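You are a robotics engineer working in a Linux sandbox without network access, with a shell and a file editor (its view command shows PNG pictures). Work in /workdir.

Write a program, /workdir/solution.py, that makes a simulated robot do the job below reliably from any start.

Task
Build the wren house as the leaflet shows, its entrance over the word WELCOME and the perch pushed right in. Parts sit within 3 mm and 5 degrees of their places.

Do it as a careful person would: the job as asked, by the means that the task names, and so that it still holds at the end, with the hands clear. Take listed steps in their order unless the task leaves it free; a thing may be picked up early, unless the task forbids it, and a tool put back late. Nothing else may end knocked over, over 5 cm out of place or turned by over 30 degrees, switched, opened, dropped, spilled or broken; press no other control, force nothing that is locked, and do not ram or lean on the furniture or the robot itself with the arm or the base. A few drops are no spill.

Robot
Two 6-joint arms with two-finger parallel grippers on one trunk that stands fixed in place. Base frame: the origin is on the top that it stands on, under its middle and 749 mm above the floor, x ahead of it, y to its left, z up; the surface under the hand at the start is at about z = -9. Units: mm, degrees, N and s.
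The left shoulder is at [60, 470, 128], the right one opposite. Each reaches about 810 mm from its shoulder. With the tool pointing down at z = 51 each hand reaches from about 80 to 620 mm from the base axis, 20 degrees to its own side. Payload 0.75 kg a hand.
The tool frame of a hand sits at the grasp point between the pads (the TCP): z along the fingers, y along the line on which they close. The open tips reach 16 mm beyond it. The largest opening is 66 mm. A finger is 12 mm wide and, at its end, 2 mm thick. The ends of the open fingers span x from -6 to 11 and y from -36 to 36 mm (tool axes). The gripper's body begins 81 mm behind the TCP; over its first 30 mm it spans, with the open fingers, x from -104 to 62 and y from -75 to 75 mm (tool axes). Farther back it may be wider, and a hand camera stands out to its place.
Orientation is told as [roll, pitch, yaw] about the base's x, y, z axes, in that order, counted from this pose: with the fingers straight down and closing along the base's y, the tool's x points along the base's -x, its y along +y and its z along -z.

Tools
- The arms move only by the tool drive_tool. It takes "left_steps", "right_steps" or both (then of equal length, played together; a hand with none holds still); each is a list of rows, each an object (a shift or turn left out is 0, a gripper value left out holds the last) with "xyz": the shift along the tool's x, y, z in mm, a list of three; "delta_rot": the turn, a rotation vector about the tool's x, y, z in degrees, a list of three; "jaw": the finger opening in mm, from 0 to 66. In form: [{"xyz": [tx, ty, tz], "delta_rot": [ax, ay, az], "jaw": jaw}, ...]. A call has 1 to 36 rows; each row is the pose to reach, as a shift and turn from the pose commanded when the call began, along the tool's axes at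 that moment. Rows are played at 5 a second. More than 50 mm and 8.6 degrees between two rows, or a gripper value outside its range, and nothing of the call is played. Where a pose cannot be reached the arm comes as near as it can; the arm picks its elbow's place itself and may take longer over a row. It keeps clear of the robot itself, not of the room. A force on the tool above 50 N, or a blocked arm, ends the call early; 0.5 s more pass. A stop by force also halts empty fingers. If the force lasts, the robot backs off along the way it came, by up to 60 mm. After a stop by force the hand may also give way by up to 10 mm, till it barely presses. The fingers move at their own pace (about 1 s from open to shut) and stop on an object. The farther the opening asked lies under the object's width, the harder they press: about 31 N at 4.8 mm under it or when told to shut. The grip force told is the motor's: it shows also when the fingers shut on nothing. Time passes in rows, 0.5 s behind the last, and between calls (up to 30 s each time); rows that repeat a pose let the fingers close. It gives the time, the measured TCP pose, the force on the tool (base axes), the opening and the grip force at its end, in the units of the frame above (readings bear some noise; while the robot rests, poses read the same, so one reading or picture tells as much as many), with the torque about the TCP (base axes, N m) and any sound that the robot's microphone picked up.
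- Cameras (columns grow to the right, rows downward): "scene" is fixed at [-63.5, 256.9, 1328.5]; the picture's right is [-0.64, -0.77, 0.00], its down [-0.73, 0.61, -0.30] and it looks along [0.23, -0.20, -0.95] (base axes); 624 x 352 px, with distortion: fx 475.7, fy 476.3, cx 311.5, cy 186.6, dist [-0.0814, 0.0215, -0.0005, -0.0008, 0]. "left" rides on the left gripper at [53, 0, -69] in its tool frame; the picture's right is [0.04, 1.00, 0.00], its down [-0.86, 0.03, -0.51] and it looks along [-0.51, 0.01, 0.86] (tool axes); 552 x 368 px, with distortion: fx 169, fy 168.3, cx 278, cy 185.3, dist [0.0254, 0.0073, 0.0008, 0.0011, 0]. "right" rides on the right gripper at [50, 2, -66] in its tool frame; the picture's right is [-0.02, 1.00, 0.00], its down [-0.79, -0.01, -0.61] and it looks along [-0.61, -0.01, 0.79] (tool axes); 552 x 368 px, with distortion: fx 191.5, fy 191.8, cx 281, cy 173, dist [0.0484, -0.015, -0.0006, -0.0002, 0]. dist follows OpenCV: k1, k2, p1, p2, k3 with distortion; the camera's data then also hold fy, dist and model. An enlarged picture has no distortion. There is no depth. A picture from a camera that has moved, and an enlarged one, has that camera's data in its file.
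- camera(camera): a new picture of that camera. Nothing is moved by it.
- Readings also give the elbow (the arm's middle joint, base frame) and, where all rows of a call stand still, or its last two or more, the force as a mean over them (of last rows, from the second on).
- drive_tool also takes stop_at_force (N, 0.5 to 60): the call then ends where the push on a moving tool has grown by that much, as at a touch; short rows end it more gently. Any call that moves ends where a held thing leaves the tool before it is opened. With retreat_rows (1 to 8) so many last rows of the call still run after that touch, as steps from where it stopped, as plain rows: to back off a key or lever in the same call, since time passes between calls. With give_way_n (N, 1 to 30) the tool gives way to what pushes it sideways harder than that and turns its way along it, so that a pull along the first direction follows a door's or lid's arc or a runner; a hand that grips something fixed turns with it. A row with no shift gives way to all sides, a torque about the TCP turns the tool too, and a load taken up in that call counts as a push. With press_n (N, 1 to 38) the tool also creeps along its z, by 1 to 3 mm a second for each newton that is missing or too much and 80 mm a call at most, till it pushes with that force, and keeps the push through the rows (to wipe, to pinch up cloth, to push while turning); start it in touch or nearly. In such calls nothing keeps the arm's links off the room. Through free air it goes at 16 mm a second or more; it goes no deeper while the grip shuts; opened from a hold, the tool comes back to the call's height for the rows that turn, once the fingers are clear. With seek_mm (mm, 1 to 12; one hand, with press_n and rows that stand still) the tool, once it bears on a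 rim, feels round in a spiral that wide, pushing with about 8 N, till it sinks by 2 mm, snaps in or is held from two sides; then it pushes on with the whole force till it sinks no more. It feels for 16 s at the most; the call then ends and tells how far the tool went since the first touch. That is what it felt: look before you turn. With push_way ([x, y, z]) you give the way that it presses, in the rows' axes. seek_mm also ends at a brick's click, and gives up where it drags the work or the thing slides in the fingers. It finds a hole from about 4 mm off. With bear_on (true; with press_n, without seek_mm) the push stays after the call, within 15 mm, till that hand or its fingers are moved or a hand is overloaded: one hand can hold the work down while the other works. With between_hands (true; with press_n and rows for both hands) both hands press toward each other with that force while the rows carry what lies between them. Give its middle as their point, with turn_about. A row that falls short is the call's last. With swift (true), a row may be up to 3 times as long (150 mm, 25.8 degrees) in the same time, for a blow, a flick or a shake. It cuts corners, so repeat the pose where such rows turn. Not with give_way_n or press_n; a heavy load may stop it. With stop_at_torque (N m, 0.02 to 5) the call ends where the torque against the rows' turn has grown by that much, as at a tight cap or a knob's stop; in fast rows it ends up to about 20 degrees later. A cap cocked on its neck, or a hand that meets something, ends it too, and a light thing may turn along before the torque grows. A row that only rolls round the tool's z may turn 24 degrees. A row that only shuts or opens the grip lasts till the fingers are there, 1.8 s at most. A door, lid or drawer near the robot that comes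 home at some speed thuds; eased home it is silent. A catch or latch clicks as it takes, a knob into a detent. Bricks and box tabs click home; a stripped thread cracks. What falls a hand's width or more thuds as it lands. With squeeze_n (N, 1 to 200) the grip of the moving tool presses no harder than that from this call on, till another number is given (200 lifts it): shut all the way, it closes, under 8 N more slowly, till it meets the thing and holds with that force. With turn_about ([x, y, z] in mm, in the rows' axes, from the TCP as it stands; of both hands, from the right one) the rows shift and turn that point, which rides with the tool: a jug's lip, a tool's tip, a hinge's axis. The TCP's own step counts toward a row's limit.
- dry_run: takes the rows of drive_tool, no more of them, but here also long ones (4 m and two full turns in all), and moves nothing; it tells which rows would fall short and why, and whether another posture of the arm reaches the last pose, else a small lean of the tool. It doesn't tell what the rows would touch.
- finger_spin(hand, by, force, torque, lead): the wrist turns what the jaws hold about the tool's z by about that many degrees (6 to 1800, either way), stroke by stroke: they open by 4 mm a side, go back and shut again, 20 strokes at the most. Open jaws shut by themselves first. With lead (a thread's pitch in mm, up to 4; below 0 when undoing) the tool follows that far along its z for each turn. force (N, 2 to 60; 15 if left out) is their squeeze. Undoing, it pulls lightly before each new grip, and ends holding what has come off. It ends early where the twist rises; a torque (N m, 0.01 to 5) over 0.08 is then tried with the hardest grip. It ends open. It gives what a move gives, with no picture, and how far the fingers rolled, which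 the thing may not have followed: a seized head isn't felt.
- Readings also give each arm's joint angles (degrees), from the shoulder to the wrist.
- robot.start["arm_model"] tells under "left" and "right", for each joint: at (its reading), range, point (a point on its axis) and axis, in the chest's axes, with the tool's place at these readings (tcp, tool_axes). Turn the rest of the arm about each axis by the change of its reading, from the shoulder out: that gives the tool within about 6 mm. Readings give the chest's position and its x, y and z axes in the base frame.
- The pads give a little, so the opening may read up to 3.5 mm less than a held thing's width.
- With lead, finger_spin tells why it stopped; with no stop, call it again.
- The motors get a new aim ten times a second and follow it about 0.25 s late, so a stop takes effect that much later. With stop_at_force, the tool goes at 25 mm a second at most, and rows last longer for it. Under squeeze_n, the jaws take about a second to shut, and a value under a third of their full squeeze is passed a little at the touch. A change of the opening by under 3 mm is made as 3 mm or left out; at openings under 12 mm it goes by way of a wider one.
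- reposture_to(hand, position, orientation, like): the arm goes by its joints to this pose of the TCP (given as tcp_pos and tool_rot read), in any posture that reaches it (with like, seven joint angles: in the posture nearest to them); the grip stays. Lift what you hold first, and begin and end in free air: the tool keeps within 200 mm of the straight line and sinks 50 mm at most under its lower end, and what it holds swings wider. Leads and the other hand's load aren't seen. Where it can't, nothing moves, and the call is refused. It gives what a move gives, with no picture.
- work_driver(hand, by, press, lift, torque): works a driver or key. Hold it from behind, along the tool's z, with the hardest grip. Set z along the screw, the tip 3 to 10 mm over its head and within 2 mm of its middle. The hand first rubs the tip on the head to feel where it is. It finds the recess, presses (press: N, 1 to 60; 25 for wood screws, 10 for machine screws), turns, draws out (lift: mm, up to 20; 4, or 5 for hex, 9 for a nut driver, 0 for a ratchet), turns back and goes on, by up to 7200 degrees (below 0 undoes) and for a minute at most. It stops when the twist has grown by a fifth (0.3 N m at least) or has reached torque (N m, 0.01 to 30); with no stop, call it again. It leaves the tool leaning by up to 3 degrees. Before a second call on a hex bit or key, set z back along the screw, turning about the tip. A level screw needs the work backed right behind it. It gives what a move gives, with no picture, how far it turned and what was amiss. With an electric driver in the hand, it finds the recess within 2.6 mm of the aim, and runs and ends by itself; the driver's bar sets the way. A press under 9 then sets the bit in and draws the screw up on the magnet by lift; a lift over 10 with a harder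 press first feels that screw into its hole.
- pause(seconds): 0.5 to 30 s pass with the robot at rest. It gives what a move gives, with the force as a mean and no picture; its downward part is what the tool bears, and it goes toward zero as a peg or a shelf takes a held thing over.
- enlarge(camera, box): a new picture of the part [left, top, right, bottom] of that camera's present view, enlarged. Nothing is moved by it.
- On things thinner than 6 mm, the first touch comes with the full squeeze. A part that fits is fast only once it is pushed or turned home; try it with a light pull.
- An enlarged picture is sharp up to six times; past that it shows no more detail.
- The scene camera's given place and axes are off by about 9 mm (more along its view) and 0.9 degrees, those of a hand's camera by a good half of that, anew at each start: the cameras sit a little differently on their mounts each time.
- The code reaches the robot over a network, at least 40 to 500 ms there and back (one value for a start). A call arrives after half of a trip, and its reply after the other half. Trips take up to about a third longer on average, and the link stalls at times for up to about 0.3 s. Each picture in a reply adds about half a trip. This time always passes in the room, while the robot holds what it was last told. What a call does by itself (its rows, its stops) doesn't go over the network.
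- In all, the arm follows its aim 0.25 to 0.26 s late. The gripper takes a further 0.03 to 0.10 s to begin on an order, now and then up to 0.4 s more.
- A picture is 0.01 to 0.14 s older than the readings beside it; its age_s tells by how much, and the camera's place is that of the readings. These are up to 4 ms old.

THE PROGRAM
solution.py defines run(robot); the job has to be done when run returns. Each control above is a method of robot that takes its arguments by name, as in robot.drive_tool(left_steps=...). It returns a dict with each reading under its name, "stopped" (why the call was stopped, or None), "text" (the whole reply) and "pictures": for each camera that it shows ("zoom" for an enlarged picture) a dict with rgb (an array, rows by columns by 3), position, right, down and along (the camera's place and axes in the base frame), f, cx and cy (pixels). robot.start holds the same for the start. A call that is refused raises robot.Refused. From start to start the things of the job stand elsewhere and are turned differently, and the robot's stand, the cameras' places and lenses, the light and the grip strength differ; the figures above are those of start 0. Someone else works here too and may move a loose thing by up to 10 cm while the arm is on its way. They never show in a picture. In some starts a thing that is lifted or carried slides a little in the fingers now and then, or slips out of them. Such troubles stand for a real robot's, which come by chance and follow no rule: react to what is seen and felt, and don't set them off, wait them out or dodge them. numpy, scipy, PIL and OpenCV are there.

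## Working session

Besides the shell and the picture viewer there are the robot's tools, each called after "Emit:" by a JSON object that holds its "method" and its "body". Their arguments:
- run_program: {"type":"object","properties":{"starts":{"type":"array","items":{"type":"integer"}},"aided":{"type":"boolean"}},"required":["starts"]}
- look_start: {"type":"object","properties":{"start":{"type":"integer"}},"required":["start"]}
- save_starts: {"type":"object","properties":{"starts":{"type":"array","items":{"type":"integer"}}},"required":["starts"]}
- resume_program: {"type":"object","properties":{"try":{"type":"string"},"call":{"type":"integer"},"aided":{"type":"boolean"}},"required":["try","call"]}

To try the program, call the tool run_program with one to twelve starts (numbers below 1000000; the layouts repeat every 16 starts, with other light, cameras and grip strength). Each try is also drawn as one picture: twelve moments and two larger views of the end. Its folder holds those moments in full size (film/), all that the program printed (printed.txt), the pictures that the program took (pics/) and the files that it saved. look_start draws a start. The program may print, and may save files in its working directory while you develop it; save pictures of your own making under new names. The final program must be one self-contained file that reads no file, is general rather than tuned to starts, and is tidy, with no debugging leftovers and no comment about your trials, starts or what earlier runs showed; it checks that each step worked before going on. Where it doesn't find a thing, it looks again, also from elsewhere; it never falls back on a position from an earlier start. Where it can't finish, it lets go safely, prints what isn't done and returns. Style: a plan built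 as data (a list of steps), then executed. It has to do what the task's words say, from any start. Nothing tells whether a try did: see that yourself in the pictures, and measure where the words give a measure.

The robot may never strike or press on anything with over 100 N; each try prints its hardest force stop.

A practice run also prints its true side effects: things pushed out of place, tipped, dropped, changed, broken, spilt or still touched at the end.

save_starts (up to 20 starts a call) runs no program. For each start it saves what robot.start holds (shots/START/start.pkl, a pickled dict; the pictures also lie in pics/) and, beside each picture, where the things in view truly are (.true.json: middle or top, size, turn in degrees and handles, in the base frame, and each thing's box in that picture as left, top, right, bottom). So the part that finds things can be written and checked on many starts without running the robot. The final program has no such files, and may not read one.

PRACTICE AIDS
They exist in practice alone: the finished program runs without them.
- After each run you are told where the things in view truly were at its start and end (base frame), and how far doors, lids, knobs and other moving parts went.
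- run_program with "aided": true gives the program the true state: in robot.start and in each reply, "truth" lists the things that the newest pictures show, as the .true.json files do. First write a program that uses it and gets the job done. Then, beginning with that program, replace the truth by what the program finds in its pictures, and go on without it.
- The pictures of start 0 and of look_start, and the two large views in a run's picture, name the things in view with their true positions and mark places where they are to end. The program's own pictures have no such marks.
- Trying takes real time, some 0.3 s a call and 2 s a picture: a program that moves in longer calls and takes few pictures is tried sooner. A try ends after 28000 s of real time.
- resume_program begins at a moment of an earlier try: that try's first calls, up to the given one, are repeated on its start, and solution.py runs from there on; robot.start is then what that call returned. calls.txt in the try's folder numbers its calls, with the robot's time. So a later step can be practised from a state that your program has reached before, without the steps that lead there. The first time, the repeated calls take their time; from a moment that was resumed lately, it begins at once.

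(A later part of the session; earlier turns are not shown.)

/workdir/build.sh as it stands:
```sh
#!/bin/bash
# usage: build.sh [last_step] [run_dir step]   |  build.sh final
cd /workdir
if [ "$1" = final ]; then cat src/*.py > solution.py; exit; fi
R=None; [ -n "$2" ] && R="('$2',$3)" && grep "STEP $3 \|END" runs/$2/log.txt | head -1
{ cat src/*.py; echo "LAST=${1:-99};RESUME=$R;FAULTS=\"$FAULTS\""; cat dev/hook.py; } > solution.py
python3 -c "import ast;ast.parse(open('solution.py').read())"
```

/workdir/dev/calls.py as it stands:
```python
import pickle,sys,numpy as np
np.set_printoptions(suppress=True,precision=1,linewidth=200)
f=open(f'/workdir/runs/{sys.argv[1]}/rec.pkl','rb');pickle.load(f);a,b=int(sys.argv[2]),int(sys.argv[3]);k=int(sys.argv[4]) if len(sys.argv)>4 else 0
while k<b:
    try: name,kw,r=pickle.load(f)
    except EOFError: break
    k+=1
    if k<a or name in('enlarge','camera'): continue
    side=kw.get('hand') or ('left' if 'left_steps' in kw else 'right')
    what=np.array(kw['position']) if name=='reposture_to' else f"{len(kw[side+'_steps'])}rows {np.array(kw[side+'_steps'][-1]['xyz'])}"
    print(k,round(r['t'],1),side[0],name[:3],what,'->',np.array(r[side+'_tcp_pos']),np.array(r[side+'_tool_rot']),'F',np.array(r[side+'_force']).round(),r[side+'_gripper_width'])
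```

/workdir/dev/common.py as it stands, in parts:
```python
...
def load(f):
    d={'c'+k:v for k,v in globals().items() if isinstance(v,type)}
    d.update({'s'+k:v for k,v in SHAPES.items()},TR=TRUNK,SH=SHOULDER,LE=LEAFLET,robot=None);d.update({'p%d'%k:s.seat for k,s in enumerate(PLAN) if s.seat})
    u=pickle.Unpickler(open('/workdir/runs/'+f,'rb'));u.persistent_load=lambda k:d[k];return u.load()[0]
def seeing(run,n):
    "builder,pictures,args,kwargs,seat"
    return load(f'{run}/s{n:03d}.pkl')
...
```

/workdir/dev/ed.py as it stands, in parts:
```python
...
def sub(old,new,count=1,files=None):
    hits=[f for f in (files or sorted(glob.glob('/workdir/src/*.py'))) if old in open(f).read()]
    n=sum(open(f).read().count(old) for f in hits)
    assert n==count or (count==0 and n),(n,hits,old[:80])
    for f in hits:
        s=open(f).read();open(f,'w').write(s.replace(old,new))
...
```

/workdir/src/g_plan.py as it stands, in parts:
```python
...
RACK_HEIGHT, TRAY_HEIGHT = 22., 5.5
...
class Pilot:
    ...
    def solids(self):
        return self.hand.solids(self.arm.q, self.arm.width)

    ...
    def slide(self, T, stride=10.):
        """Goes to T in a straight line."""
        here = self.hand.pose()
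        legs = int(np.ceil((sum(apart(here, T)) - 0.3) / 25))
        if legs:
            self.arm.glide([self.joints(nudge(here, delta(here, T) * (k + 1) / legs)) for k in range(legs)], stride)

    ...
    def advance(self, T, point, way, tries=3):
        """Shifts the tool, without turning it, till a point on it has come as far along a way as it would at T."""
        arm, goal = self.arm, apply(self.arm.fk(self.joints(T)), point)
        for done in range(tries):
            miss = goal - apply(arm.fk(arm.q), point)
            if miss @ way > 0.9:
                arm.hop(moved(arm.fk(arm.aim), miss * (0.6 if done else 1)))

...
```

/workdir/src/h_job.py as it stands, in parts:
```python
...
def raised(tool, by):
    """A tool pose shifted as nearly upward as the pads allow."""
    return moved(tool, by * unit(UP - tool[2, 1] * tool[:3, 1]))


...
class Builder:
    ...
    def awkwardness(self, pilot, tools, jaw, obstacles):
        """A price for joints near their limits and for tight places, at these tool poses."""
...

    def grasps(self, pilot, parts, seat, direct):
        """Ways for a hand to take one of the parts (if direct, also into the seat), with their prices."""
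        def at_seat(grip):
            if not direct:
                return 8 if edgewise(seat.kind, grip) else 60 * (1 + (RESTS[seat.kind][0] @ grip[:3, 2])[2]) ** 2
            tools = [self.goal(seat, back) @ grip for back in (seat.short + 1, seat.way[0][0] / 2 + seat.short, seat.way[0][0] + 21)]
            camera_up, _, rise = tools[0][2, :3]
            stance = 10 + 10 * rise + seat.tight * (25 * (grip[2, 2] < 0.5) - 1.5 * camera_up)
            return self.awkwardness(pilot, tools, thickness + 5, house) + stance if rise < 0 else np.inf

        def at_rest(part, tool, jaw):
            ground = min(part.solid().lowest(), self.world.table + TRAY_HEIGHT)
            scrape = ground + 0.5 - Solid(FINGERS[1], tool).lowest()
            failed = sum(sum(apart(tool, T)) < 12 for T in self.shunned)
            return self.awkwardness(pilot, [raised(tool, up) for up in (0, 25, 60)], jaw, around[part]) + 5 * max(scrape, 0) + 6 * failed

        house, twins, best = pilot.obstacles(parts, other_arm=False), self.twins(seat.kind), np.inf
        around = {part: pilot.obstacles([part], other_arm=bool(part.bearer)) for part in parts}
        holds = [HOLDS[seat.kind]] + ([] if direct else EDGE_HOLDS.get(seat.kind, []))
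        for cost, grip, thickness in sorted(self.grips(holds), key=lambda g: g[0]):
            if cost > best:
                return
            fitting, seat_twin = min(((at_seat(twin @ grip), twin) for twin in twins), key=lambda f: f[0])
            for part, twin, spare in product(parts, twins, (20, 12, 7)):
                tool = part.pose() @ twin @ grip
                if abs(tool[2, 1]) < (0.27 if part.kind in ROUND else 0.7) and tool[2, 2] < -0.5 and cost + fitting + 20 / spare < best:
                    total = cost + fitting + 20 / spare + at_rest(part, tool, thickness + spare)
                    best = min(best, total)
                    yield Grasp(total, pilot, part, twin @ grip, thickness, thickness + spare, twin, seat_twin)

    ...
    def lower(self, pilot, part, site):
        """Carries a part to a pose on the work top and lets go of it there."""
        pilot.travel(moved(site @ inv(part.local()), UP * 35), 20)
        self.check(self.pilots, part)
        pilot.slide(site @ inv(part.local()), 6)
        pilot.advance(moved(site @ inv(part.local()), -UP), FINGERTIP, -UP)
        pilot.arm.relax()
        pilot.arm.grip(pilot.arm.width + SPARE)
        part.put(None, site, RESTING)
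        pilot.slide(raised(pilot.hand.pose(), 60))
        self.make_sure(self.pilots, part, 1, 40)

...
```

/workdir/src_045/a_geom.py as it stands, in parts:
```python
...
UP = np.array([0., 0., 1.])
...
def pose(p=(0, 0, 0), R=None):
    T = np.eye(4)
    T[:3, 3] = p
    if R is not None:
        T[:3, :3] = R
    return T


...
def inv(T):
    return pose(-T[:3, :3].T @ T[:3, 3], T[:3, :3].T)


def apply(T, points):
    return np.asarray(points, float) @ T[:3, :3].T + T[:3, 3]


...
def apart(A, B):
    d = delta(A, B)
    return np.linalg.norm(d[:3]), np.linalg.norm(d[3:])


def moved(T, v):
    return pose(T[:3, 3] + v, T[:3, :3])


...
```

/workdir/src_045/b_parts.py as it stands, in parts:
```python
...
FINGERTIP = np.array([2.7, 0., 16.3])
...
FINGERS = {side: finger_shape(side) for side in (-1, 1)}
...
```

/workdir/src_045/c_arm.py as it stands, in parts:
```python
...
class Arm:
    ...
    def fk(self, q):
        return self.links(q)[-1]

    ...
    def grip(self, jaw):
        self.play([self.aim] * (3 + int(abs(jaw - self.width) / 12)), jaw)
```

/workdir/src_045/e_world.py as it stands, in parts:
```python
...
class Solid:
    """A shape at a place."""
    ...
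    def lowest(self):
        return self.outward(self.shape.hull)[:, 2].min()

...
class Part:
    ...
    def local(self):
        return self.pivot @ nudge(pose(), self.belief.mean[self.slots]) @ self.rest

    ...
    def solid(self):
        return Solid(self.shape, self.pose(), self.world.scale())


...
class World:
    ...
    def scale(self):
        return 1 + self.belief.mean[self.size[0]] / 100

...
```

```bash
cd /workdir/dev && python3 calls.py 046_start201 1049 1064 2>&1 | cut -c1-220; cd ..; cat src/g_plan.py
```

```text
# ---------------------------------------------------------------- getting about

TRUNK = Shape(METAL, [np.vstack([ring(radius, z, 8) for z in (-20, top)]) for radius, top in ((60, 100), (35, 650))]).done()
SHOULDER = Shape(METAL, [np.vstack([ring(84, z, 12) for z in (-140, 50)])]).done()
LEAFLET = Shape(WHITE, [[(x, y, z) for x, z in ((0, 0), (125, 270), (200, 0)) for y in (-230, 230)]]).done()
RACK_HEIGHT, TRAY_HEIGHT = 22., 5.5


def least_gap(movers, obstacles, limit):
    gap = limit
    for a, b in product(movers, obstacles):
        if np.linalg.norm(a.middle - b.middle) < a.radius + b.radius + gap:
            gap = min(gap, a.gaps(b.outward(b.shape.skin), limit).min(), b.gaps(a.outward(a.shape.skin), limit).min())
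    return gap


class Pilot:
    """Moves one hand about without touching anything, and takes its pictures."""

    MARGIN = 14.

    def __init__(self, world, hand):
        self.world, self.hand, self.arm = world, hand, hand.arm
        self.view = Picture(world.robot.start["pictures"][self.arm.side])

    def load(self):
        return [part for part in self.world.parts if part.bearer is self.hand]

    def solids(self):
        return self.hand.solids(self.arm.q, self.arm.width)

    def obstacles(self, but=(), other_arm=True):
        other = self.world.other(self.hand)
        solids = [part.solid() for part in self.world.parts if part.bearer is not self.hand and part not in but]
        return solids + self.world.fixtures + (other.solids(other.arm.q, other.arm.width) if other_arm else [])

    def movers(self, q):
        """The hand, the forearm and the load at these joint angles."""
        tool = self.hand.pose(q)
        return self.hand.solids(q, self.arm.width) + [Solid(p.shape, tool @ p.local(), self.world.scale()) for p in self.load()]

    def clearance(self, q, obstacles):
        movers = self.movers(q)
        return min(least_gap(movers, obstacles, self.MARGIN), min(map(Solid.lowest, movers)) - self.world.table - RACK_HEIGHT)

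    def length(self, a, b):
        return np.linalg.norm((a - b) * (9, 9, 7, 5, 5, 2.5))

    def route(self, goal):
        """Joint positions through which the hand gets to the goal with room to spare."""
        start, obstacles, random = self.arm.q, self.obstacles(), np.random.default_rng(0)
        ends = [(q, self.clearance(q, obstacles) - 1) for q in (start, goal)]

        def free(q, margin):
            return self.clearance(q, obstacles) >= min([margin] + [gap + margin * self.length(q, end) / 110 for end, gap in ends])

        def aside(q, offset):
            return np.clip(self.arm.ik(moved(self.arm.fk(q), offset)), self.arm.LOW + 1, self.arm.HIGH - 1)

        def sidelong(q):
            return self.hand.pose(q)[:3, :3] @ rot(y=random.uniform(-90, 90)) @ -UP

        def detour(*ways):
            a, b = (aside(q, way * random.uniform(10, 150)) for q, way in zip((start, goal), ways))
            return [start, a, aside(a + (b - a) * random.uniform(0, 1, 2).repeat((5, 1)), random.normal((0, 0, 30), 70)), b, goal]

        def effort(path):
            return sum(map(self.length, path, path[1:])) + 40 * len(path)

        paths = [[start, goal]]
        for up, down in product((15, 35, 60, 90, 130, 180), repeat=2):
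            paths.append([start, aside(start, (0, 0, up)), aside(goal, (0, 0, down)), goal])
        paths = sorted(paths + [detour(UP, UP) for _ in range(300)], key=effort)
        paths += sorted((detour(sidelong(start), sidelong(goal)) for _ in range(100)), key=effort)
        for margin, path in product((self.MARGIN, 6, 2), paths):
            stops = np.vstack([np.linspace(a, b, int(self.length(a, b) / 14) + 2) for a, b in zip(path, path[1:])])
            if all(free(q, margin) for q in random.permutation(stops)):
                return path[1:]
        raise Trouble(f"the {self.arm.side} hand finds no free way")

    def joints(self, T):
        q = self.hand.joints_for(T)
        if self.arm.room(q) < -3:
            raise Trouble(f"a place is out of the {self.arm.side} hand's reach")
        return q

    def headroom(self, T):
        """The lowest place straight over T that has room to spare, or T itself if there is no way up."""
        obstacles, gaps = self.obstacles(), []
        for up in range(0, 181, 10):
            q = self.hand.joints_for(moved(T, UP * up))
            gaps.append(self.clearance(q, obstacles))
            if up and (self.arm.room(q) < 1 or gaps[-1] < min(gaps[0] - 1, 2)):
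                break
            if gaps[-1] >= self.MARGIN:
                return moved(T, UP * up)
        return T

    def rise(self, height):
        """Goes straight up, as far as the arm can, till the hand and its load are over a height."""
        ups = np.arange(height - min(map(Solid.lowest, self.movers(self.arm.q))), 0, -15)
        for T in (moved(self.hand.pose(), UP * up) for up in ups):
            q = self.hand.joints_for(T)
            if self.arm.room(q) > 0 and self.clearance(q, self.obstacles()) > 5:
                return self.slide(T, 20)

    def travel(self, T, stride=40.):
        self.slide(self.headroom(self.hand.pose()), 14)
        over = self.headroom(T)
        self.arm.glide(self.route(self.joints(over)), stride)
        self.arm.hop(self.arm.fk(self.arm.aim))
        if over[2, 3] > T[2, 3]:
            self.slide(T)

    def slide(self, T, stride=10.):
        """Goes to T in a straight line."""
        here = self.hand.pose()
        legs = int(np.ceil((sum(apart(here, T)) - 0.3) / 25))
        if legs:
            self.arm.glide([self.joints(nudge(here, delta(here, T) * (k + 1) / legs)) for k in range(legs)], stride)

    def approach(self, T, point, back, tolerance, side=(1, 0, 0)):
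        """Backs off and comes up to T, always the same way, till a point on the tool stops within the tolerance."""
        arm, at = self.arm, pose(point)
        goal, swing = arm.fk(self.joints(T)) @ at, unit(np.cross(UP, T[:3, 3] - arm.shoulder))
        away = 17 * back + swing * np.sign(swing @ (back + 0.2 * np.array(side))) * max(7 - 17 * abs(swing @ back), 0)
        weights = np.kron(np.eye(2), frame_along(back, 0).T) / np.c_[[1, 1, 3, 1.8, 1.8, 0.8]] / tolerance
        for done in range(9):
            miss = delta(arm.fk(arm.q) @ at, goal)
            off, turned = np.linalg.norm((weights @ miss).reshape(2, 3), axis=1) / (1 + 0.08 * done)
            if max(off, turned) < 1:
                break
            aim = nudge(arm.fk(arm.aim) @ at, miss * np.repeat((0.75 if off < 2 else 1, turned > 1), 3)) @ inv(at)
            arm.hop(moved(aim, away))
            arm.hop(aim)

    def advance(self, T, point, way, tries=3):
        """Shifts the tool, without turning it, till a point on it has come as far along a way as it would at T."""
        arm, goal = self.arm, apply(self.arm.fk(self.joints(T)), point)
        for done in range(tries):
            miss = goal - apply(arm.fk(arm.q), point)
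            if miss @ way > 0.9:
                arm.hop(moved(arm.fk(arm.aim), miss * (0.6 if done else 1)))

    def press(self, T, axes, stir):
        """Goes for T although something may be in the way, then stirs by that many mm across the axes' z."""
        self.slide(T, 5)
        if stir:
            aim, angles = self.arm.fk(self.arm.aim), np.linspace(0, 4 * np.pi, 17)[1:]
            offsets = np.c_[np.cos(angles), np.sin(angles)] * np.minimum(1, 2 * np.sin(angles / 4))[:, None] @ axes[:, :2].T
            self.arm.play([self.arm.ik(moved(aim, (stir + 1.2) * offset)) for offset in offsets])

    def release(self, wider, back):
        """Opens the fingers by so much and draws them straight back."""
        self.arm.grip(self.arm.width + wider)
        self.slide(self.hand.pose() @ shift(z=-back))

    def viewpoint(self, target, direction, distance, roll):
        """The tool pose at which the camera sees the target along a direction, clear of the fingers."""
        sight = self.hand.lens()[:3, :3] @ unit((0, -0.32, 1))
        R = frame_along(direction, roll) @ frame_along(sight, 0).T
        return pose(target - distance * unit(direction) - R @ self.hand.lens()[:3, 3], R)

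    def picture(self, points=None, box=None):
        """A new picture, enlarged to a box or to the points of interest if there are any."""
        side, size = self.arm.side, self.view.size
        if points is not None:
            uv = np.clip(self.view.project(apply(inv(self.hand.camera()), points)), 0, size)
            half = size / 2 * np.clip(((np.ptp(uv, axis=0) + 24) / size).max(), 0.2, 0.75)
            centre = np.clip((uv.min(0) + uv.max(0)) / 2, half, size - half)
            box = np.r_[centre - half, centre + half]
        if box is None:
            data = self.world.robot.camera(camera=side)["pictures"][side]
        else:
            data = self.world.robot.enlarge(camera=side, box=[int(edge) for edge in box])["pictures"]["zoom"]
        picture = Picture(data, self.hand, self.world.other(self.hand))
        self.arm.q = picture.q
        return picture
```

```bash
cd /workdir && cat src/c_arm.py src/b_parts.py; cat dev/hook.py
```

```text
# ---------------------------------------------------------------- arms

class Trouble(Exception):
    """A step did not go as it should."""


def hand_pose(position, roll_pitch_yaw):
    return pose(position, Rotation.from_euler("xyz", roll_pitch_yaw, degrees=True).as_matrix() @ np.diag([-1., 1., -1.]))


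class Arm:
    """One arm as its motors tell it: kinematics, the last readings, and moves that allow for joint friction."""

    LOW = np.array([-170., -95., 24., -165., 14., -170.])
    HIGH = np.array([170., 66., 165., 165., 121., 170.])
    UPPER, FORE, TOOL = np.array([59.55, 0., 300.]), 300., 199.7
    WEIGHTS = [(1, 8.8, (30, 0, 200)), (2, 7.8, (0, 0, 170)), (5, 9.8, (0, 0, 80))]      # link, newtons, where
    SAG = np.array([0., 0.12, 0.112, 0.65, 0.4, 0.])            # degrees that a joint yields for each N m of weight,
    YIELD = np.array([0.85, 0.2, 0.2, 0.7, 0.5, 3.])            # and for each N m of a push
    SLACK = np.array([0.16, 0.25, 0.15, 0.12, 0.12, 0.18])      # a joint sticks till its aim is this far off,
    DRAG = np.array([0., 0.064, 0.075, 0.2, 0.35, 0.])          # and this much farther for each N m

    def __init__(self, robot, side):
        self.robot, self.side = robot, side
        self.sign = 1 if side == "left" else -1
        self.shoulder = np.array([60., 470. * self.sign, 128.])
        self.read(robot.start)
        self.aim, self.trim = self.q, 0.
        self.told_mount = inv(self.fk(self.q)) @ Picture(robot.start["pictures"][side]).frame

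    def links(self, q):
        """The frames behind each of the six joints, and the tool's."""
        frames = [pose(self.shoulder, rot(z=q[0]))]
        for step in (turn(y=q[1]), pose(self.UPPER, rot(y=q[2])), pose((0, 0, self.FORE), rot(z=q[3])),
                     turn(y=q[4]), turn(z=q[5]), shift(z=self.TOOL)):
            frames.append(frames[-1] @ step)
        return frames

    def fk(self, q):
        return self.links(q)[-1]

    def jacobian(self, q, point):
        """Shift of a point on the tool, and the tool's turn, for one degree at each joint."""
        frames = self.links(q)[:6]
        axes = np.array([T[:3, k] for T, k in zip(frames, (2, 1, 1, 2, 1, 2))])
        return np.c_[np.radians(np.cross(axes, point - np.array(frames)[:, :3, 3])), axes].T

    def ik(self, T):
        wrist = T[:3, 3] - self.TOOL * T[:3, 2] - self.shoulder
        upper, lean = np.linalg.norm(self.UPPER), np.arctan2(self.UPPER[0], self.UPPER[2])
        bend = np.arccos(np.clip((wrist @ wrist - upper ** 2 - self.FORE ** 2) / (2 * upper * self.FORE), -1, 1))
        rise = np.arctan2(np.hypot(*wrist[:2]), wrist[2])
        rise -= np.arctan2(self.FORE * np.sin(bend), upper + self.FORE * np.cos(bend))
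        q = np.degrees([np.arctan2(wrist[1], wrist[0]), rise - lean, bend + lean])
        M = (rot(z=q[0]) @ rot(y=q[1] + q[2])).T @ T[:3, :3]
        return np.r_[q, np.degrees([np.arctan2(M[1, 2], M[0, 2]), np.arccos(np.clip(M[2, 2], -1, 1)),
                                    np.arctan2(M[2, 1], -M[2, 0])])]

    def lead(self, q, way=0., push=(0, 0, 0)):
        """The aim at which joints that move this way (-1, 1, or 0 for at rest) stand at q and push with a force."""
        def torques(link, force, where):
            return np.degrees(force @ self.jacobian(q, apply(frames[link], where))[:3]) * (np.arange(6) <= link) / 1000

        frames = self.links(q)
        weight, load = sum(torques(link, (0, 0, newtons), where) for link, newtons, where in self.WEIGHTS), torques(6, push, FINGERTIP)
        return q + self.SAG * weight + self.YIELD * load + way * (self.SLACK + self.DRAG * abs(weight + load))

    def room(self, q):
        """Degrees left to the nearest joint limit."""
        return min((q - self.LOW).min(), (self.HIGH - q).min())

    def read(self, reply):
        self.q = self.ik(hand_pose(reply[self.side + "_tcp_pos"], reply[self.side + "_tool_rot"]))
        self.width, self.posture = reply[self.side + "_gripper_width"], list(reply[self.side + "_joint angles"])
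        if reply.get("stopped") or "out of reach" in reply.get("text", ""):
            self.aim = self.lead(self.q)
            raise Trouble(f"the {self.side} arm " + (reply["stopped"] or "fell short"))

    def play(self, aims, jaw=None):
        """Plays joint aims, one a row."""
        for first in range(0, len(aims), 36):
            back, batch = inv(self.fk(self.aim)), aims[first:first + 36]
            rows = [dict(xyz=T[:3, 3].tolist(), delta_rot=rotvec(T).tolist()) for T in (back @ self.fk(q) for q in batch)]
            if jaw is not None:
                rows[0]["jaw"] = float(np.clip(jaw, 0, 66))
            reply = self.robot.drive_tool(**{self.side + "_steps": rows})
            self.aim = batch[-1]
            self.read(reply)

    def hop(self, T):
        """Aims at a pose nearby outright, which lands more exactly than rows do."""
        if self.room(self.ik(T)) < -5:
            raise Trouble(f"a place is out of the {self.side} hand's reach")
        angles = Rotation.from_matrix(T[:3, :3] @ np.diag([-1., 1., -1.])).as_euler("xyz", degrees=True)
        try:
            reply = self.robot.reposture_to(hand=self.side, position=T[:3, 3].tolist(), orientation=angles.tolist(), like=self.posture)
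        except self.robot.Refused:
            self.play(self.ramp([self.aim, self.ik(T)], 5))
        else:
            self.aim = self.ik(T)
            self.read(reply)

    def ramp(self, stops, stride):
        """Joint aims through the stops that begin and end gently, with at most stride mm between two."""
        fine = np.vstack([np.linspace(a, b, 12, endpoint=False) for a, b in zip(stops, stops[1:])] + [stops[-1]])
        frames = [self.fk(q) for q in fine]
        steps = np.array([apart(A, B) for A, B in zip(frames, frames[1:])]) / (stride, min(7.5, stride / 3))
        way = np.r_[0, np.cumsum(steps.max(1) + 1e-9)]
        n = int(way[-1]) + 3
        paces = np.minimum(np.minimum((np.arange(n) + 1) / 2, (n - np.arange(n)) / 3.5), 1)
        return list(np.transpose([np.interp(np.cumsum(paces) / paces.sum() * way[-1], way, joint) for joint in fine.T]))

    def glide(self, path, stride):
        """Goes through joint positions, aiming past each by what the friction holds back."""
        stops = [self.aim]
        for before, q in zip([self.q] + list(path), path):
            stops += [self.lead(end, np.clip((q - before) / 0.1, -1, 1)) for end in (before, q)]
        self.play(self.ramp(stops, stride))

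    def lean(self, q, force, way=0.):
        """Stands at q and pushes from there with a force; each call makes up for more of what the joints are off by."""
        self.trim = self.trim + 0.35 * (q - self.q)
        self.play(self.ramp([self.aim, self.lead(q, way, force) + self.trim + 0.4 * (q - self.q)], 5))

    def relax(self, share=1.):
        """Lets up on what the arm presses, by this share."""
        self.play(self.ramp([self.aim, self.aim + share * (self.lead(self.q) - self.aim)], 12))

    def grip(self, jaw):
        self.play([self.aim] * (3 + int(abs(jaw - self.width) / 12)), jaw)


# ---------------------------------------------------------------- the kit, at its nominal size

WOOD, RED, WHITE, GREEN, YELLOW, TABLE, DOWEL, METAL = range(8)
FLOOR_THICKNESS, FLOOR_PEG_HEIGHT, PEG_HEIGHT, PEG_RADIUS = 18., 14., 12., 3.
MIDDLE, HALF_SPAN = 15., 56.6           # the gables stand this far either side of the house's middle
APEX, PITCH = 128., 35.
UPPER_PEG, LOWER_PEG = 31.75, 72.55     # along the slope, from the apex
PERCH_HEIGHT, TENON = 40., 15.
FLOOR_PEGS = [(x, MIDDLE + y) for x in (-30., 30.) for y in (-HALF_SPAN, HALF_SPAN)]


def on_slope(side, distance):
    return shift(z=APEX) @ turn(y=side * PITCH) @ shift(x=side * distance)


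def add_peg(shape, T, height=PEG_HEIGHT):
    shape.add_lathe(T, [(PEG_RADIUS, 0), (PEG_RADIUS, height - 1.5), (PEG_RADIUS - 1.2, height)], DOWEL, True, 24)


def floor_shape():
    """Origin in the middle of the top; WELCOME is on the -y edge, the one farther from the pegs."""
    shape = Shape(WOOD, [box(-80, 80, -90, 90, -FLOOR_THICKNESS, 0)], 2.)
    for x, y in FLOOR_PEGS:
        add_peg(shape, shift(x, y), FLOOR_PEG_HEIGHT)
    return shape.done()


def gable_shape(entrance):
    """Origin in the middle of the foot; the grooves are on the +y face."""
    def strip(x0, x1, back):
        return [(x, y, z) for x in (x0, x1) for y in (-8, back) for z in (0, APEX - abs(x) * np.tan(np.radians(PITCH)))]

    pieces = [box(-7.35, 7.35, -8, 8, 0, 112)]
    for k in (-1, 1):
        pieces += [strip(k * 7.35, k * 48.6, 8), strip(k * 48.6, k * 59.4, 3.1), strip(k * 59.4, k * 66, 8)]
    shape = Shape(RED, pieces)
    for k in (-1, 1):
        for distance in (UPPER_PEG, LOWER_PEG):
            add_peg(shape, on_slope(k, distance))
        if entrance:
            for z, radius in [(78, 14), (PERCH_HEIGHT, 4)] + [(78, 21)] * (k > 0):
                shape.add_circle(shift(z=z) @ turn(x=90 * k), radius, 8, (0, 1), (0, 1), RED)
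    return shape.done()


def slat_shape():
    shape = Shape(GREEN, [box(-20, 20, -80, 80, 0, 9)])
    for y in (-HALF_SPAN, HALF_SPAN):
        shape.add_circle(shift(y=y), 3.6, 9, (0, 1), (0, 1), GREEN)
    return shape.done()


def beam_shape():
    cuts = [-80, -65.4, -47.6, 47.6, 65.4, 80]
    shape = Shape(WHITE, [box(cuts[k], cuts[k + 1], -7, 7, 5 * (k % 2), 30) for k in range(5)])
    add_peg(shape, shift(z=30))
    return shape.done()


def pot_shape():
    shape = Shape(RED)
    shape.add_lathe(pose(), [(12, 0), (9.65, 31), (12, 31), (12, 36)], RED)
    shape.add_circle(pose(), 7, 36, (0, 1), (0, 1), RED)
    return shape.done()


def perch_shape():
    """Origin at the shoulder; the thin end points along +z."""
    shape = Shape(YELLOW)
    shape.add_lathe(pose(), [(5, -42), (6, -41), (6, 0), (4, 0), (4, TENON - 1.5), (3, TENON)], YELLOW)
    return shape.done()


SHAPES = {"floor": floor_shape(), "entrance gable": gable_shape(True), "plain gable": gable_shape(False),
          "board": Shape(WHITE, [box(-52.5, 52.5, -5, 5, 0, 40)], 1.).done(), "slat": slat_shape(),
          "beam": beam_shape(), "pot": pot_shape(), "perch": perch_shape()}
GABLES, ROUND = ("plain gable", "entrance gable"), ("pot", "perch")
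WALLS, RAIL_HEIGHT = (*GABLES, "board"), 13.

# The gripper in its tool frame. Finger sections are (z, from x, to x, from y, to y), y counted from the pad.
FINGERTIP = np.array([2.7, 0., 16.3])
FINGER_SECTIONS = [(16.3, -2., 7.7, 0.2, 1.5), (-32., -14.7, 19.4, 3.6, 20.6), (-60., -22., 26., 4., 24.)]


def finger_shape(side):
    sections = [box(x0, x1, side * y0, side * y1, z, z)[::2] for z, x0, x1, y0, y1 in FINGER_SECTIONS]
    return Shape(METAL, [np.vstack(pair) for pair in zip(sections, sections[1:])]).done()


FINGERS = {side: finger_shape(side) for side in (-1, 1)}
PALM = Shape(METAL, [box(-17, 20, -60, 60, -81, -60), box(-33, 27, -75, 75, -108, -81), box(36, 68, -20, 20, -94, -63),
                     box(-115, -33, -22, 22, -150, -102), box(-35, 35, -35, 35, -225, -108)]).done()
FOREARM = Shape(METAL, [box(-32, 32, -36, 36, -30, 320)]).done()


# ======== development hook ========
import pickle,time,io,os,traceback,sys
cv2.setNumThreads(1)
np.set_printoptions(suppress=True,linewidth=200,precision=1)
def heading(T): return np.degrees(np.arctan2(T[1,0],T[0,0]))
class Dev: sees=0;calls=0;t=0;b=None;seat=None;n=0;step=0;log=None;save=True
def note(*a): print(f'{Dev.calls}|{Dev.t:.0f}s',*a,file=Dev.log,flush=True)
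class Rec:
    def __init__(s,robot):
        s.r=robot;s.start=robot.start;s.Refused=robot.Refused;s.f=open('rec.pkl','wb');pickle.dump(dict(robot.start),s.f)
    def __getattr__(s,name):
        def call(**kw):
            try: r=getattr(s.r,name)(**kw)
            except s.Refused as e: note('REFUSED',name,str(e)[:200]);raise
            if name=='reposture_to' and r['t']-Dev.t>4: note('slow hop',r['t']-Dev.t)
            Dev.calls+=1;Dev.last=r;Dev.t=r.get('t',Dev.t);pickle.dump((name,kw,{k:v for k,v in r.items() if k!='pictures'}),s.f);s.f.flush()
            if r.get('stopped'): note('STOPPED',r['stopped'])
            for l in r['text'].splitlines():
                if 'sound' in l.lower() or 'heard' in l.lower(): note('SOUND',l[:150])
            return r
        return call
def named():
    d={'c'+k:v for k,v in globals().items() if isinstance(v,type) and v.__module__==Builder.__module__}
    d.update({'s'+k:v for k,v in SHAPES.items()},TR=TRUNK,SH=SHOULDER,LE=LEAFLET);d.update({'p%d'%k:s.seat for k,s in enumerate(PLAN) if s.seat});return d
def dump(b,f):
    ids={id(v):k for k,v in named().items()};ids[id(Dev.b.world.robot)]='robot'
    p=pickle.Pickler(open(f,'wb'));p.persistent_id=lambda o:ids.get(id(o));p.dump((b,Dev.calls,Dev.n))
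def load(f,robot):
    d=named();d['robot']=robot;u=pickle.Unpickler(open(f,'rb'));u.persistent_load=lambda k:d[k];return u.load()
def draw_over(w,pic):
    im=pic.rgb.copy()
    for o in w.outlines([pic],w.parts):
        o.search(3)
        for u,h in zip(o.uv,o.hits()): cv2.circle(im,tuple(np.round(u*16).astype(int)),9,(0,255,255) if h>.5 else (255,0,255),-1,cv2.LINE_AA,4)
    return cv2.resize(im,(552,372))
def wrap_method(cls,name,after):
    f=getattr(cls,name,None)
    if f is None: return
    def g(*a,**k):
        r=f(*a,**k);after(r,*a,**k);return r
    setattr(cls,name,g)
def after_see(r,w,pictures,loose=(),*a,**k):
    Dev.n+=1;s='W'*(Dev.sees-1)+' '.join(f'{p.kind[:5]}={r.get(p,0):.2f}' for p in loose)
    for p in loose:
        if Dev.step==15: Dev.seat=Dev.b.seat
        if p.bearer is not None and Dev.seat and p.kind==Dev.seat.kind:
            s+=' lips '+' '.join(map(str,Dev.b.lips(p,Dev.seat)))+' ang '+str(rotvec(inv(Dev.b.goal(Dev.seat))@p.pose()))+' d'+str(w.belief.mean[p.slots])
        else: s+=' @'+str(np.r_[p.pose()[:3,3],heading(p.pose())])
    note('see',Dev.n,' '.join(s.split()).replace('[ ','['))
    if len(pictures)<=2 and Dev.save:
        im=np.hstack([draw_over(w,p) for p in pictures]);cv2.putText(im,str(Dev.n),(4,16),0,.55,(255,255,0),2)
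        cv2.imwrite(f'v{Dev.n:03d}.jpg',im[...,::-1],[1,92])
wrap_method(World,'track',after_see)
Picture.__getstate__=lambda s:{**{k:v for k,v in s.__dict__.items() if k not in('smooth','rgb')},'png':cv2.imencode('.png',s.rgb,[cv2.IMWRITE_PNG_COMPRESSION,1])[1]}
def _set(s,d):
    s.__dict__.update(d);s.rgb=cv2.imdecode(s.__dict__.pop('png'),1);s.smooth=cv2.GaussianBlur(s.rgb.astype(np.float32),(0,0),0.8)
Picture.__setstate__=_set
_see=World.track
def see_saved(w,pictures,*a,**k):
    if Dev.save: dump((Dev.b,pictures,a,k,Dev.seat),f's{Dev.n+1:03d}.pkl')
    Dev.sees=0;return _see(w,pictures,*a,**k)
wrap_method(World,'see',lambda *a:setattr(Dev,'sees',Dev.sees+1))
World.track=see_saved
wrap_method(Builder,'choose',lambda g,b,*a,**k:g.pilot and note('grasp',g.pilot.arm.side,round(g.cost,1),'jaw',round(g.jaw),'tip',apply(g.grip,FINGERTIP),'z',g.grip[:3,2],'q',g.pilot.hand.joints_for(b.goal(a[0])@g.seat_twin@g.grip).round()))
wrap_method(Arm,'grip',lambda r,a,j:j==0 and note('grip',a.width))
wrap_method(Builder,'enter',lambda r,*a:r or note('enter',r))
for _m in('hold_out','set_down','reckon','refind'): wrap_method(Builder,_m,lambda r,b,p,*a,_m=_m:note('DID',_m,p.pose()[:3].ravel() if _m=='refind' else ''))
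wrap_method(Builder,'let_go',lambda *a:note('letgo'))
wrap_method(Builder,'tamp',lambda r,*a:note('tamp'))
wrap_method(Pilot,'press',lambda r,*a:a[-1] and note('urge',a[-1]))
wrap_method(Arm,'lean',lambda r,a,q,f,*k:note(' lean',a.side[0],round(np.linalg.norm(f)),'off',delta(a.fk(q)@pose(FINGERTIP),a.fk(a.q)@pose(FINGERTIP)),'trim',a.trim,'F',np.round(Dev.last[a.side+'_force'])))
class Inj: flat=set();drop={};move=set();rows=0;rng=None
_play=Arm.play
def play_inj(a,aims,jaw=None):
    load=Dev.b and [p for p in Dev.b.world.parts if isinstance(p.bearer,Hand) and p.bearer.arm is a]
    if load and jaw is None and Dev.step in Inj.drop:
        n=Inj.drop[Dev.step]
        if n<len(aims):
            del Inj.drop[Dev.step];_play(a,aims[:n+1]);note('INJ drop at',load[0].solid().middle);a.grip(a.width+6);a.grip(0);Inj.last=a.width;raise Trouble('left the tool')
        Inj.drop[Dev.step]-=len(aims)
    _play(a,aims,jaw)
Arm.play=play_inj
_pick=Builder.pick
def pick_inj(b,g):
    r=_pick(b,g);p=g.pilot
    if Dev.step in Inj.flat:
        Inj.flat.discard(Dev.step);F=pose(FINGERTIP);T=p.hand.pose()@F;ax=unit(np.cross(T[:3,1],UP))
        Ts=[nudge(T,np.r_[0,0,-15,ax*s*25])@inv(F) for s in Inj.rng.permutation([1,-1])]
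        p.slide(max(Ts,key=lambda T:min(5,p.arm.room(p.hand.joints_for(T)))));note('INJ flat');p.arm.grip(p.arm.width+25);p.slide(moved(p.hand.pose(),UP*50));p.arm.grip(0);raise Trouble('left the tool')
    return r
Builder.pick=pick_inj
def inject_move(b,k):
    r=Inj.rng;w=b.world
    p=b.floor if k<0 or k==1 else b.choose(PLAN[k].seat).part
    T0=p.pose();obs=[q.solid() for q in w.parts if q not in p.family()]+w.fixtures
    for _ in range(300):
        T=nudge(T0,np.r_[r.uniform(30,100)*rot(z=r.uniform(0,360))[0],0,0,r.uniform(-20,20)])
        if least_gap([Solid(p.shape,T,w.scale())],obs,20.)>=20 and 170<T[0,3]<430: break
    p.put(None,T,RESTING/8);note('INJ move',p.kind,T0[:3,3],'believed',T[:3,3])
wrap_method(Builder,'refind',lambda r,b,p:FAULTS and note('TRUTH',p.solid().middle,str([t for t in Dev.last.get('truth',[]) if p.kind.split()[-1] in str(t)])[:400]))
def run(robot):
    if FAULTS:
        r=Inj.rng=np.random.default_rng(int(robot.start['pictures']['scene']['rgb'].sum()));exec(FAULTS)
    Dev.log=open('log.txt','w');robot=Rec(robot);first=0;t0=time.time()
    if RESUME:
        first=RESUME[1];b,Dev.calls,Dev.n=load(f'/workdir/runs/{RESUME[0]}/state{first}.pkl',robot)
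    else: b=Builder(robot)
    Dev.b=b
    for p in b.pilots:
        q=p.arm.q;p.arm.read(robot.start)
        if abs(q-p.arm.q).max()>1: p.arm.aim=p.arm.lead(p.arm.q)
    for k,step in list(enumerate(PLAN))[first:LAST]:
        Dev.seat=step.seat;Dev.step=k;dump(b,f'state{k}.pkl');note('STEP',k,step.title,f'real {time.time()-t0:.0f} cpu {time.process_time():.0f}')
        for m in(k,-k):
            if k and m in Inj.move: inject_move(b,m)
        try: e=b.carry_out(step)
        except Exception: note(traceback.format_exc());print(traceback.format_exc()[-600:]);return
        if e: print('FAILED step',k,e);note('FAILED',e);break
    else:
        dump(b,f'state{k+1}.pkl');note('END')
        note('OFF',' '.join('%s %.1f/%.1f'%(p.kind[:3],*apart(p.pose()@pose(p.shape.middle),b.floor.pose()@b.sized(s.place)@pose(p.shape.middle))) for s,p in b.fitted.items()))
    b.withdraw()
def _init(s,*a):
    if Dev.log: note('TROUBLE',*a)
Trouble.__init__=_init
```

```bash
cd /workdir/dev && cat calls.py; python3 calls.py 046_start201 38 54 2>&1 | cut -c1-220; cat common.py
```

```text
import pickle,sys,numpy as np
np.set_printoptions(suppress=True,precision=1,linewidth=200)
f=open(f'/workdir/runs/{sys.argv[1]}/rec.pkl','rb');pickle.load(f);a,b=int(sys.argv[2]),int(sys.argv[3]);k=int(sys.argv[4]) if len(sys.argv)>4 else 0
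while k<b:
    try: name,kw,r=pickle.load(f)
    except EOFError: break
    k+=1
    if k<a or name in('enlarge','camera'): continue
    side=kw.get('hand') or ('left' if 'left_steps' in kw else 'right')
    what=np.array(kw['position']) if name=='reposture_to' else f"{len(kw[side+'_steps'])}rows {np.array(kw[side+'_steps'][-1]['xyz'])}"
    print(k,round(r['t'],1),side[0],name[:3],what,'->',np.array(r[side+'_tcp_pos']),np.array(r[side+'_tool_rot']),'F',np.array(r[side+'_force']).round(),r[side+'_gripper_width'])
38 1598.9 l dri 3rows [ 2.8 -3.8 -5.5] -> [176.3  30.6 120.5] [-35.4  10.5  77.1] F [ 0.  4. -2.] 49.8
39 1601.2 l dri 7rows [0. 0. 0.] -> [176.5  30.6 120.6] [-35.3  10.6  77.3] F [-0. -3.  1.] 42.2
40 1603.6 l dri 8rows [ 11.8  -4.6 -50.2] -> [152.3  34.  157. ] [-35.3  10.6  77.5] F [-0. -2. -8.] 42.2
42 1620.9 r dri 3rows [0.1 1.6 7.5] -> [ 296.1 -494.6  230.9] [-0.5 -2.8 68.2] F [ 2. -1.  3.] 66.0
43 1621.9 r rep [ 297.2 -494.1  232.1] -> [ 296.3 -494.5  230.2] [-0.6 -2.8 68.2] F [ 3. -1.  4.] 66.0
44 1630.4 l dri 36rows [-224.3   94.3   20.5] -> [132.4 244.6  55.9] [  2.6   8.4 -89.1] F [ 0. -2.  5.] 42.2
45 1631.3 l dri 1rows [ 0.3 -0.6  5.6] -> [132.3 245.4  50.2] [  2.6   8.4 -89.3] F [ 0. -1.  5.] 42.2
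46 1632.3 l rep [133.4 243.9  49.3] -> [132.2 245.4  48.7] [  2.6   8.5 -89.2] F [1. 1. 4.] 42.2
47 1633.9 l dri 4rows [-1.4 -0.8  9.9] -> [133.3 244.7  39.3] [  2.4   8.3 -89.3] F [ 0. -1.  4.] 42.2
50 1637.5 l dri 8rows [-5.4 -3.  34.6] -> [131.5 243.7   8.7] [  3.8   8.3 -89.8] F [ 0. -1. 27.] 42.2
51 1638.8 l rep [131.8 243.4  -1.2] -> [131.6 243.3   8.8] [  3.7   8.2 -90.7] F [1. 3. 2.] 42.2
52 1640.7 l dri 6rows [0. 0. 0.] -> [131.6 243.3   8.9] [  3.7   8.3 -90.7] F [-0.  4.  3.] 42.2
53 1643.4 r dri 3rows [ 0.3 -1.5 -7.1] -> [ 297.9 -495.   233.2] [-1.  -3.  68.2] F [ 1.  0. -4.] 66.0
54 1644.4 r rep [ 298.2 -495.2  239.2] -> [ 297.8 -495.5  233. ] [-1.  -3.  68.2] F [ 4. -0. -1.] 66.0
import os
os.environ['OPENBLAS_NUM_THREADS']='1'
import pickle,glob,sys,json,time,types
sys.path.insert(0,'/workdir')
for _f in sorted(glob.glob('/workdir/src/*.py')): exec(compile(open(_f).read(),_f,'exec'))
np.set_printoptions(suppress=True,linewidth=200,precision=2)
cv2.setNumThreads(1)
def tile(ims,out,cols,scale=1):
    h=max(i.shape[0] for i in ims);w=max(i.shape[1] for i in ims);rows=-(-len(ims)//cols);M=np.zeros((rows*h,cols*w,3),np.uint8)
    for k,i in enumerate(ims):
        if i.ndim==2:i=i[...,None]
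        M[k//cols*h:k//cols*h+i.shape[0],k%cols*w:k%cols*w+i.shape[1]]=i
    if scale!=1:M=cv2.resize(M,None,fx=scale,fy=scale,interpolation=cv2.INTER_AREA if scale<1 else cv2.INTER_CUBIC)
    cv2.imwrite('/workdir/pics/'+out+'.png',M[...,::-1])
def fakerobot(n): return types.SimpleNamespace(start=pickle.load(open(f'/workdir/shots/{n}/start.pkl','rb')))
KIND={'wren house floor':'floor','entrance gable':'entrance gable','plain gable':'plain gable','side board':'board','roof slat':'slat','ridge beam':'beam','chimney pot':'pot','perch':'perch'}
def truth_parts(n):
    from lay import things
    ts=things(n%16);d={t['name']:np.array(t['size']) for t in ts}
    s=(d['wren house floor'][:2].sum()+d['roof slat'][1]+d['ridge beam'][0])/660;out=[]
    for t in ts:
        k=KIND.get(t['name'])
        if not k: continue
        R=rot(z=t['yaw'])
        if k=='perch': R=R@rot(x=-90)
        out.append((k,pose(np.array(t['centre'])-R@SHAPES[k].middle*s,R)))
    return out,s
def survey_pics(w,n,cols=(4,5),run='012'):
    L=pickle.load(open(f'/workdir/runs/{run}_start{n}/survey.pkl','rb'))
    for h in w.hands: h.arm.q=h.arm.ik(hand_pose((290,500*h.arm.sign,230),(0,0,0)))
    return [[Picture(l[c],*(w.hands if l[0]=='left' else w.hands[::-1])) for c in cols] for l in L]
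def overlay(w,pic,z=1):
    im=cv2.resize(pic.rgb,None,fx=z,fy=z,interpolation=cv2.INTER_CUBIC)
    for o in w.outlines([pic],w.parts):
        o.search(4)
        for u,h in zip(o.uv,o.hits()): cv2.circle(im,tuple(np.round(((u+.5)*z-.5)*16).astype(int)),14,(0,255,255) if h>.5 else (255,0,255),-1,cv2.LINE_AA,4)
    return im
def _set(s,d):
    s.__dict__.update(d);s.rgb=cv2.imdecode(s.__dict__.pop('png'),1);s.smooth=cv2.GaussianBlur(s.rgb.astype(np.float32),(0,0),0.8)
Picture.__setstate__=_set
def load(f):
    d={'c'+k:v for k,v in globals().items() if isinstance(v,type)}
    d.update({'s'+k:v for k,v in SHAPES.items()},TR=TRUNK,SH=SHOULDER,LE=LEAFLET,robot=None);d.update({'p%d'%k:s.seat for k,s in enumerate(PLAN) if s.seat})
    u=pickle.Unpickler(open('/workdir/runs/'+f,'rb'));u.persistent_load=lambda k:d[k];return u.load()[0]
def seeing(run,n):
    "builder,pictures,args,kwargs,seat"
    return load(f'{run}/s{n:03d}.pkl')
def pic_data(f):
    d=json.load(open(f));d['rgb']=cv2.imread(f[:-4]+'png')[...,::-1];return d
def redo_survey(run):
    "fresh builder whose tour() returns the saved survey pictures"
    start=pickle.load(open(f'/workdir/runs/{run}/rec.pkl','rb'))
    b=Builder(types.SimpleNamespace(start=start));w=b.world
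    for h in w.hands: h.arm.q=h.arm.ik(hand_pose((290,500*h.arm.sign,230),(0,0,0)))
    fs=sorted(glob.glob(f'/workdir/runs/{run}/pics/*.json'),key=lambda f:int(os.path.basename(f).split('_')[0]))[3:39]
    pics=[Picture(pic_data(f),*(w.hands if k<18 else w.hands[::-1])) for k,f in enumerate(fs)]
    b.tour=lambda:pics
    return b,pics
```

```bash
cd /workdir && cat v.sh; ./v.sh 046_start201 1 1 212 213; grep -n "def free_ground" -A28 src/f_survey.py
```

```text
#!/bin/bash
# v.sh run cols scale n...
r=$1;c=$2;s=$3;shift 3;python3 /workdir/mont.py /workdir/pics/a.png $c $s $(for n in "$@";do printf "/workdir/runs/$r/v%03d.jpg " $n;done)
289:def free_ground(chart, parts, table):
290-    """For each cell of the chart, how far it is from anything but the work top and the parts that lie right on it."""
291-    grid = plan_grid(chart.STEP, table + 10)
292-    free = (chart.slice(table + 10)[0][..., WOOD] < 0.45) & (chart.slice(table + 10)[0][..., TABLE] > 0.25)
293-    gaps = np.min([part.solid().gaps(grid.reshape(-1, 3), 30) for part in parts if part.on_work_top()], 0).reshape(free.shape)
294-    specks, fringes = (cv2.morphologyEx((free | (gaps < 7)).astype(np.uint8), cv2.MORPH_CLOSE, np.ones((n, n))) for n in (3, 9))
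295-    free = np.where(gaps < 25, fringes, specks)
296-    return chart.STEP * (cv2.distanceTransform(free, cv2.DIST_L2, 5) - cv2.distanceTransform(1 - free, cv2.DIST_L2, 5))
297-
298-
299-def leaflet(chart, floor, table):
300-    """The leaflet, found by the line behind the house's floor at which white begins."""
301-    grid, shares = plan_grid(chart.STEP, table), chart.slice(table)[0]
302-    white = cv2.blur(shares[..., WHITE] - shares[..., TABLE], (31, 11))
303-    rise = (np.roll(white, -6, 0) - np.roll(white, 6, 0)) * (grid[..., 0] > floor[0] + 60)
304-    columns = [abs(grid[0, :, 1] - floor[1] - y).argmin() for y in (-60, 60)]
305-    a, b = (grid[rise[:, j].argmax(), j] for j in columns)
306-    angle = np.clip(np.degrees((a[0] - b[0]) / 120), -12, 12)
307-    return [Solid(LEAFLET, pose((a + b) / 2, rot(z=angle)))] if rise[:, columns].max(0).min() > 0.15 else []
```

```bash
cd /workdir/dev && cat > t46.py <<'E'
from common import *
b,pics,a,k,seat=seeing('046_start201',214)
w=b.world;p=b.left;part=p.load()[0]
print('table',w.table,'scale',w.scale())
print('tip in part',apply(inv(part.local()),FINGERTIP))
print('lowest part',part.solid().lowest(),'fingers',[s.lowest() for s in p.solids()[:2]])
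print('tool',p.hand.pose()[:3,3],'fk',p.arm.fk(p.arm.q)[:3,3])
E
python3 t46.py; cat ed.py
```

```text
table -11.972767678207111 scale 1.0790634702878874
tip in part [ 0.38 12.53 -2.27]
lowest part 22.053938808876342 fingers [np.float64(18.64653883420818), np.float64(20.35877281821585)]
tool [128.68 248.36  35.92] fk [131.6  245.06  38.92]
import glob
def sub(old,new,count=1,files=None):
    hits=[f for f in (files or sorted(glob.glob('/workdir/src/*.py'))) if old in open(f).read()]
    n=sum(open(f).read().count(old) for f in hits)
    assert n==count or (count==0 and n),(n,hits,old[:80])
    for f in hits:
        s=open(f).read();open(f,'w').write(s.replace(old,new))
def between(a,b,new,files=None):
    "replace from a (inclusive) up to b (exclusive)"
    hits=[f for f in (files or sorted(glob.glob('/workdir/src/*.py'))) if a in open(f).read()]
    assert len(hits)==1,(hits,a)
    s=open(hits[0]).read();assert s.count(a)==1,a
    i=s.index(a);j=s.index(b,i+len(a)) if b else len(s)
    open(hits[0],'w').write(s[:i]+new+s[j:])
HOOK=['/workdir/dev/hook.py']
```

```bash
cd /workdir/dev && cat t_low.py; timeout 550 python3 t_low.py 045 2>&1 | cut -c1-170 | head -40
```

```text
import re
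from common import *
for d in sorted(glob.glob('/workdir/runs/'+sys.argv[1]+'*')):
    t=open(d+'/log.txt').read();out=[]
    for st in (11,12):
        m=re.search(rf'STEP {st} .*?(letgo|house doesn)',t,re.S)
        if not m: continue
        n=int(re.findall(r'see (\d+) .*lips',m.group(0))[-2])
        b,pictures,a,k,seat=seeing(os.path.basename(d),n)
        b.world.track(pictures,*a,**k)
        p=[p for p in b.pilots if p.load()][0];part=p.load()[0]
        lows=sorted(Solid(f.shape,inv(b.goal(seat))@f.T).lowest() for f in p.solids()[:2])
        gap=least_gap(p.hand.fingers(p.arm.q,p.arm.width+5.5),[b.fitted[BEAM_SEAT].solid()],8.)
        out.append('%.1f low %.1f over %.1f beam %.1f'%(b.to_go(part,seat),lows[0],lows[1]-9*b.world.scale(),gap))
    print(d[-3:],'%.2f'%b.world.scale(),' | '.join(out),flush=True)
173 1.04 7.3 low 7.4 over 4.8 beam 4.7 | 8.9 low 5.3 over 3.0 beam 3.0
200 0.95 7.4 low 3.6 over 1.2 beam 2.2 | 8.2 low 5.7 over 3.2 beam 2.9
201 1.08 8.2 low 4.6 over 1.6 beam 2.4 | 9.2 low 4.7 over 0.7 beam 2.6
202 1.00 8.7 low 3.0 over 0.0 beam 2.5 | 8.9 low 5.6 over 2.6 beam 2.5
203 1.00 7.9 low 3.4 over 1.1 beam 2.5 | 8.3 low 5.1 over 1.7 beam 2.4
204 0.96 8.4 low 2.2 over -0.1 beam 1.8 | 8.4 low 4.6 over 1.5 beam 2.1
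205 1.04 8.9 low 2.8 over 0.0 beam 1.6 | 8.1 low 4.9 over 1.8 beam 2.5
206 1.07 9.1 low 13.0 over 10.4 beam 6.4 | 7.6 low 4.1 over 0.6 beam 2.8
207 0.99 8.0 low 4.3 over 1.6 beam 2.8 | 7.6 low 3.2 over 0.7 beam 1.0
208 1.01 8.8 low 5.2 over 3.1 beam 3.0 | 9.3 low 3.6 over 1.2 beam 2.2
209 1.02 8.2 low 3.9 over 1.3 beam 2.6 | 7.3 low 4.7 over 1.8 beam 2.4
210 1.02 
```

```bash
cd /workdir/dev && python3 - <<'E'
from ed import *
sub('''            stance = 10 + 10 * rise + seat.tight * (25 * (grip[2, 2] < 0.5) - 1.5 * camera_up)
''','''            stance = 10 + 10 * rise + seat.tight * (25 * (grip[2, 2] < 0.5) - 1.5 * camera_up)
            stance += 5 * bool(seat.tilt and apply(grip, FINGERTIP)[2] < 0)
''')
sub('''            ground = min(part.solid().lowest(), self.world.table + TRAY_HEIGHT)
            scrape = ground + 0.5 - Solid(FINGERS[1], tool).lowest()
            failed = sum(sum(apart(tool, T)) < 12 for T in self.shunned)
            return self.awkwardness(pilot, [raised(tool, up) for up in (0, 25, 60)], jaw, around[part]) + 5 * max(scrape, 0) + 6 * failed
''','''            drawbacks = 5 * self.scrape(part.solid(), tool) + 6 * sum(sum(apart(tool, T)) < 12 for T in self.shunned)
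            return self.awkwardness(pilot, [raised(tool, up) for up in (0, 25, 60)], jaw, around[part]) + drawbacks
''')
sub('''    def grasps(self, pilot, parts, seat, direct):
''','''    def scrape(self, solid, tool):
        """By how much the fingertips would be too low at a thing that lies on the work top or in a rack."""
        return max(min(solid.lowest(), self.world.table + TRAY_HEIGHT) + 0.5 - Solid(FINGERS[1], tool).lowest(), 0)

    def grasps(self, pilot, parts, seat, direct):
''')
sub('''        pilot.slide(site @ inv(part.local()), 6)
        pilot.advance(moved(site @ inv(part.local()), -UP), FINGERTIP, -UP)
''','''        tool = site @ inv(part.local())
        tool = moved(tool, UP * self.scrape(Solid(part.shape, site, self.world.scale()), tool))
        with suppress(Trouble):     # a stop by force means that it has touched down
            pilot.slide(tool, 6)
            pilot.advance(moved(tool, -UP), FINGERTIP, -UP, 2)
''')
E
cd .. && ./build.sh && df -h /workdir | tail -1 && du -sh runs
```

```text
/dev/vda        252G   19G   63G  24% /
18G	runs
```

```bash
cd /workdir && ./build.sh 99 045_start201 15
```

```text
1010|1495s STEP 15 look the house over real 3196 cpu 241
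```

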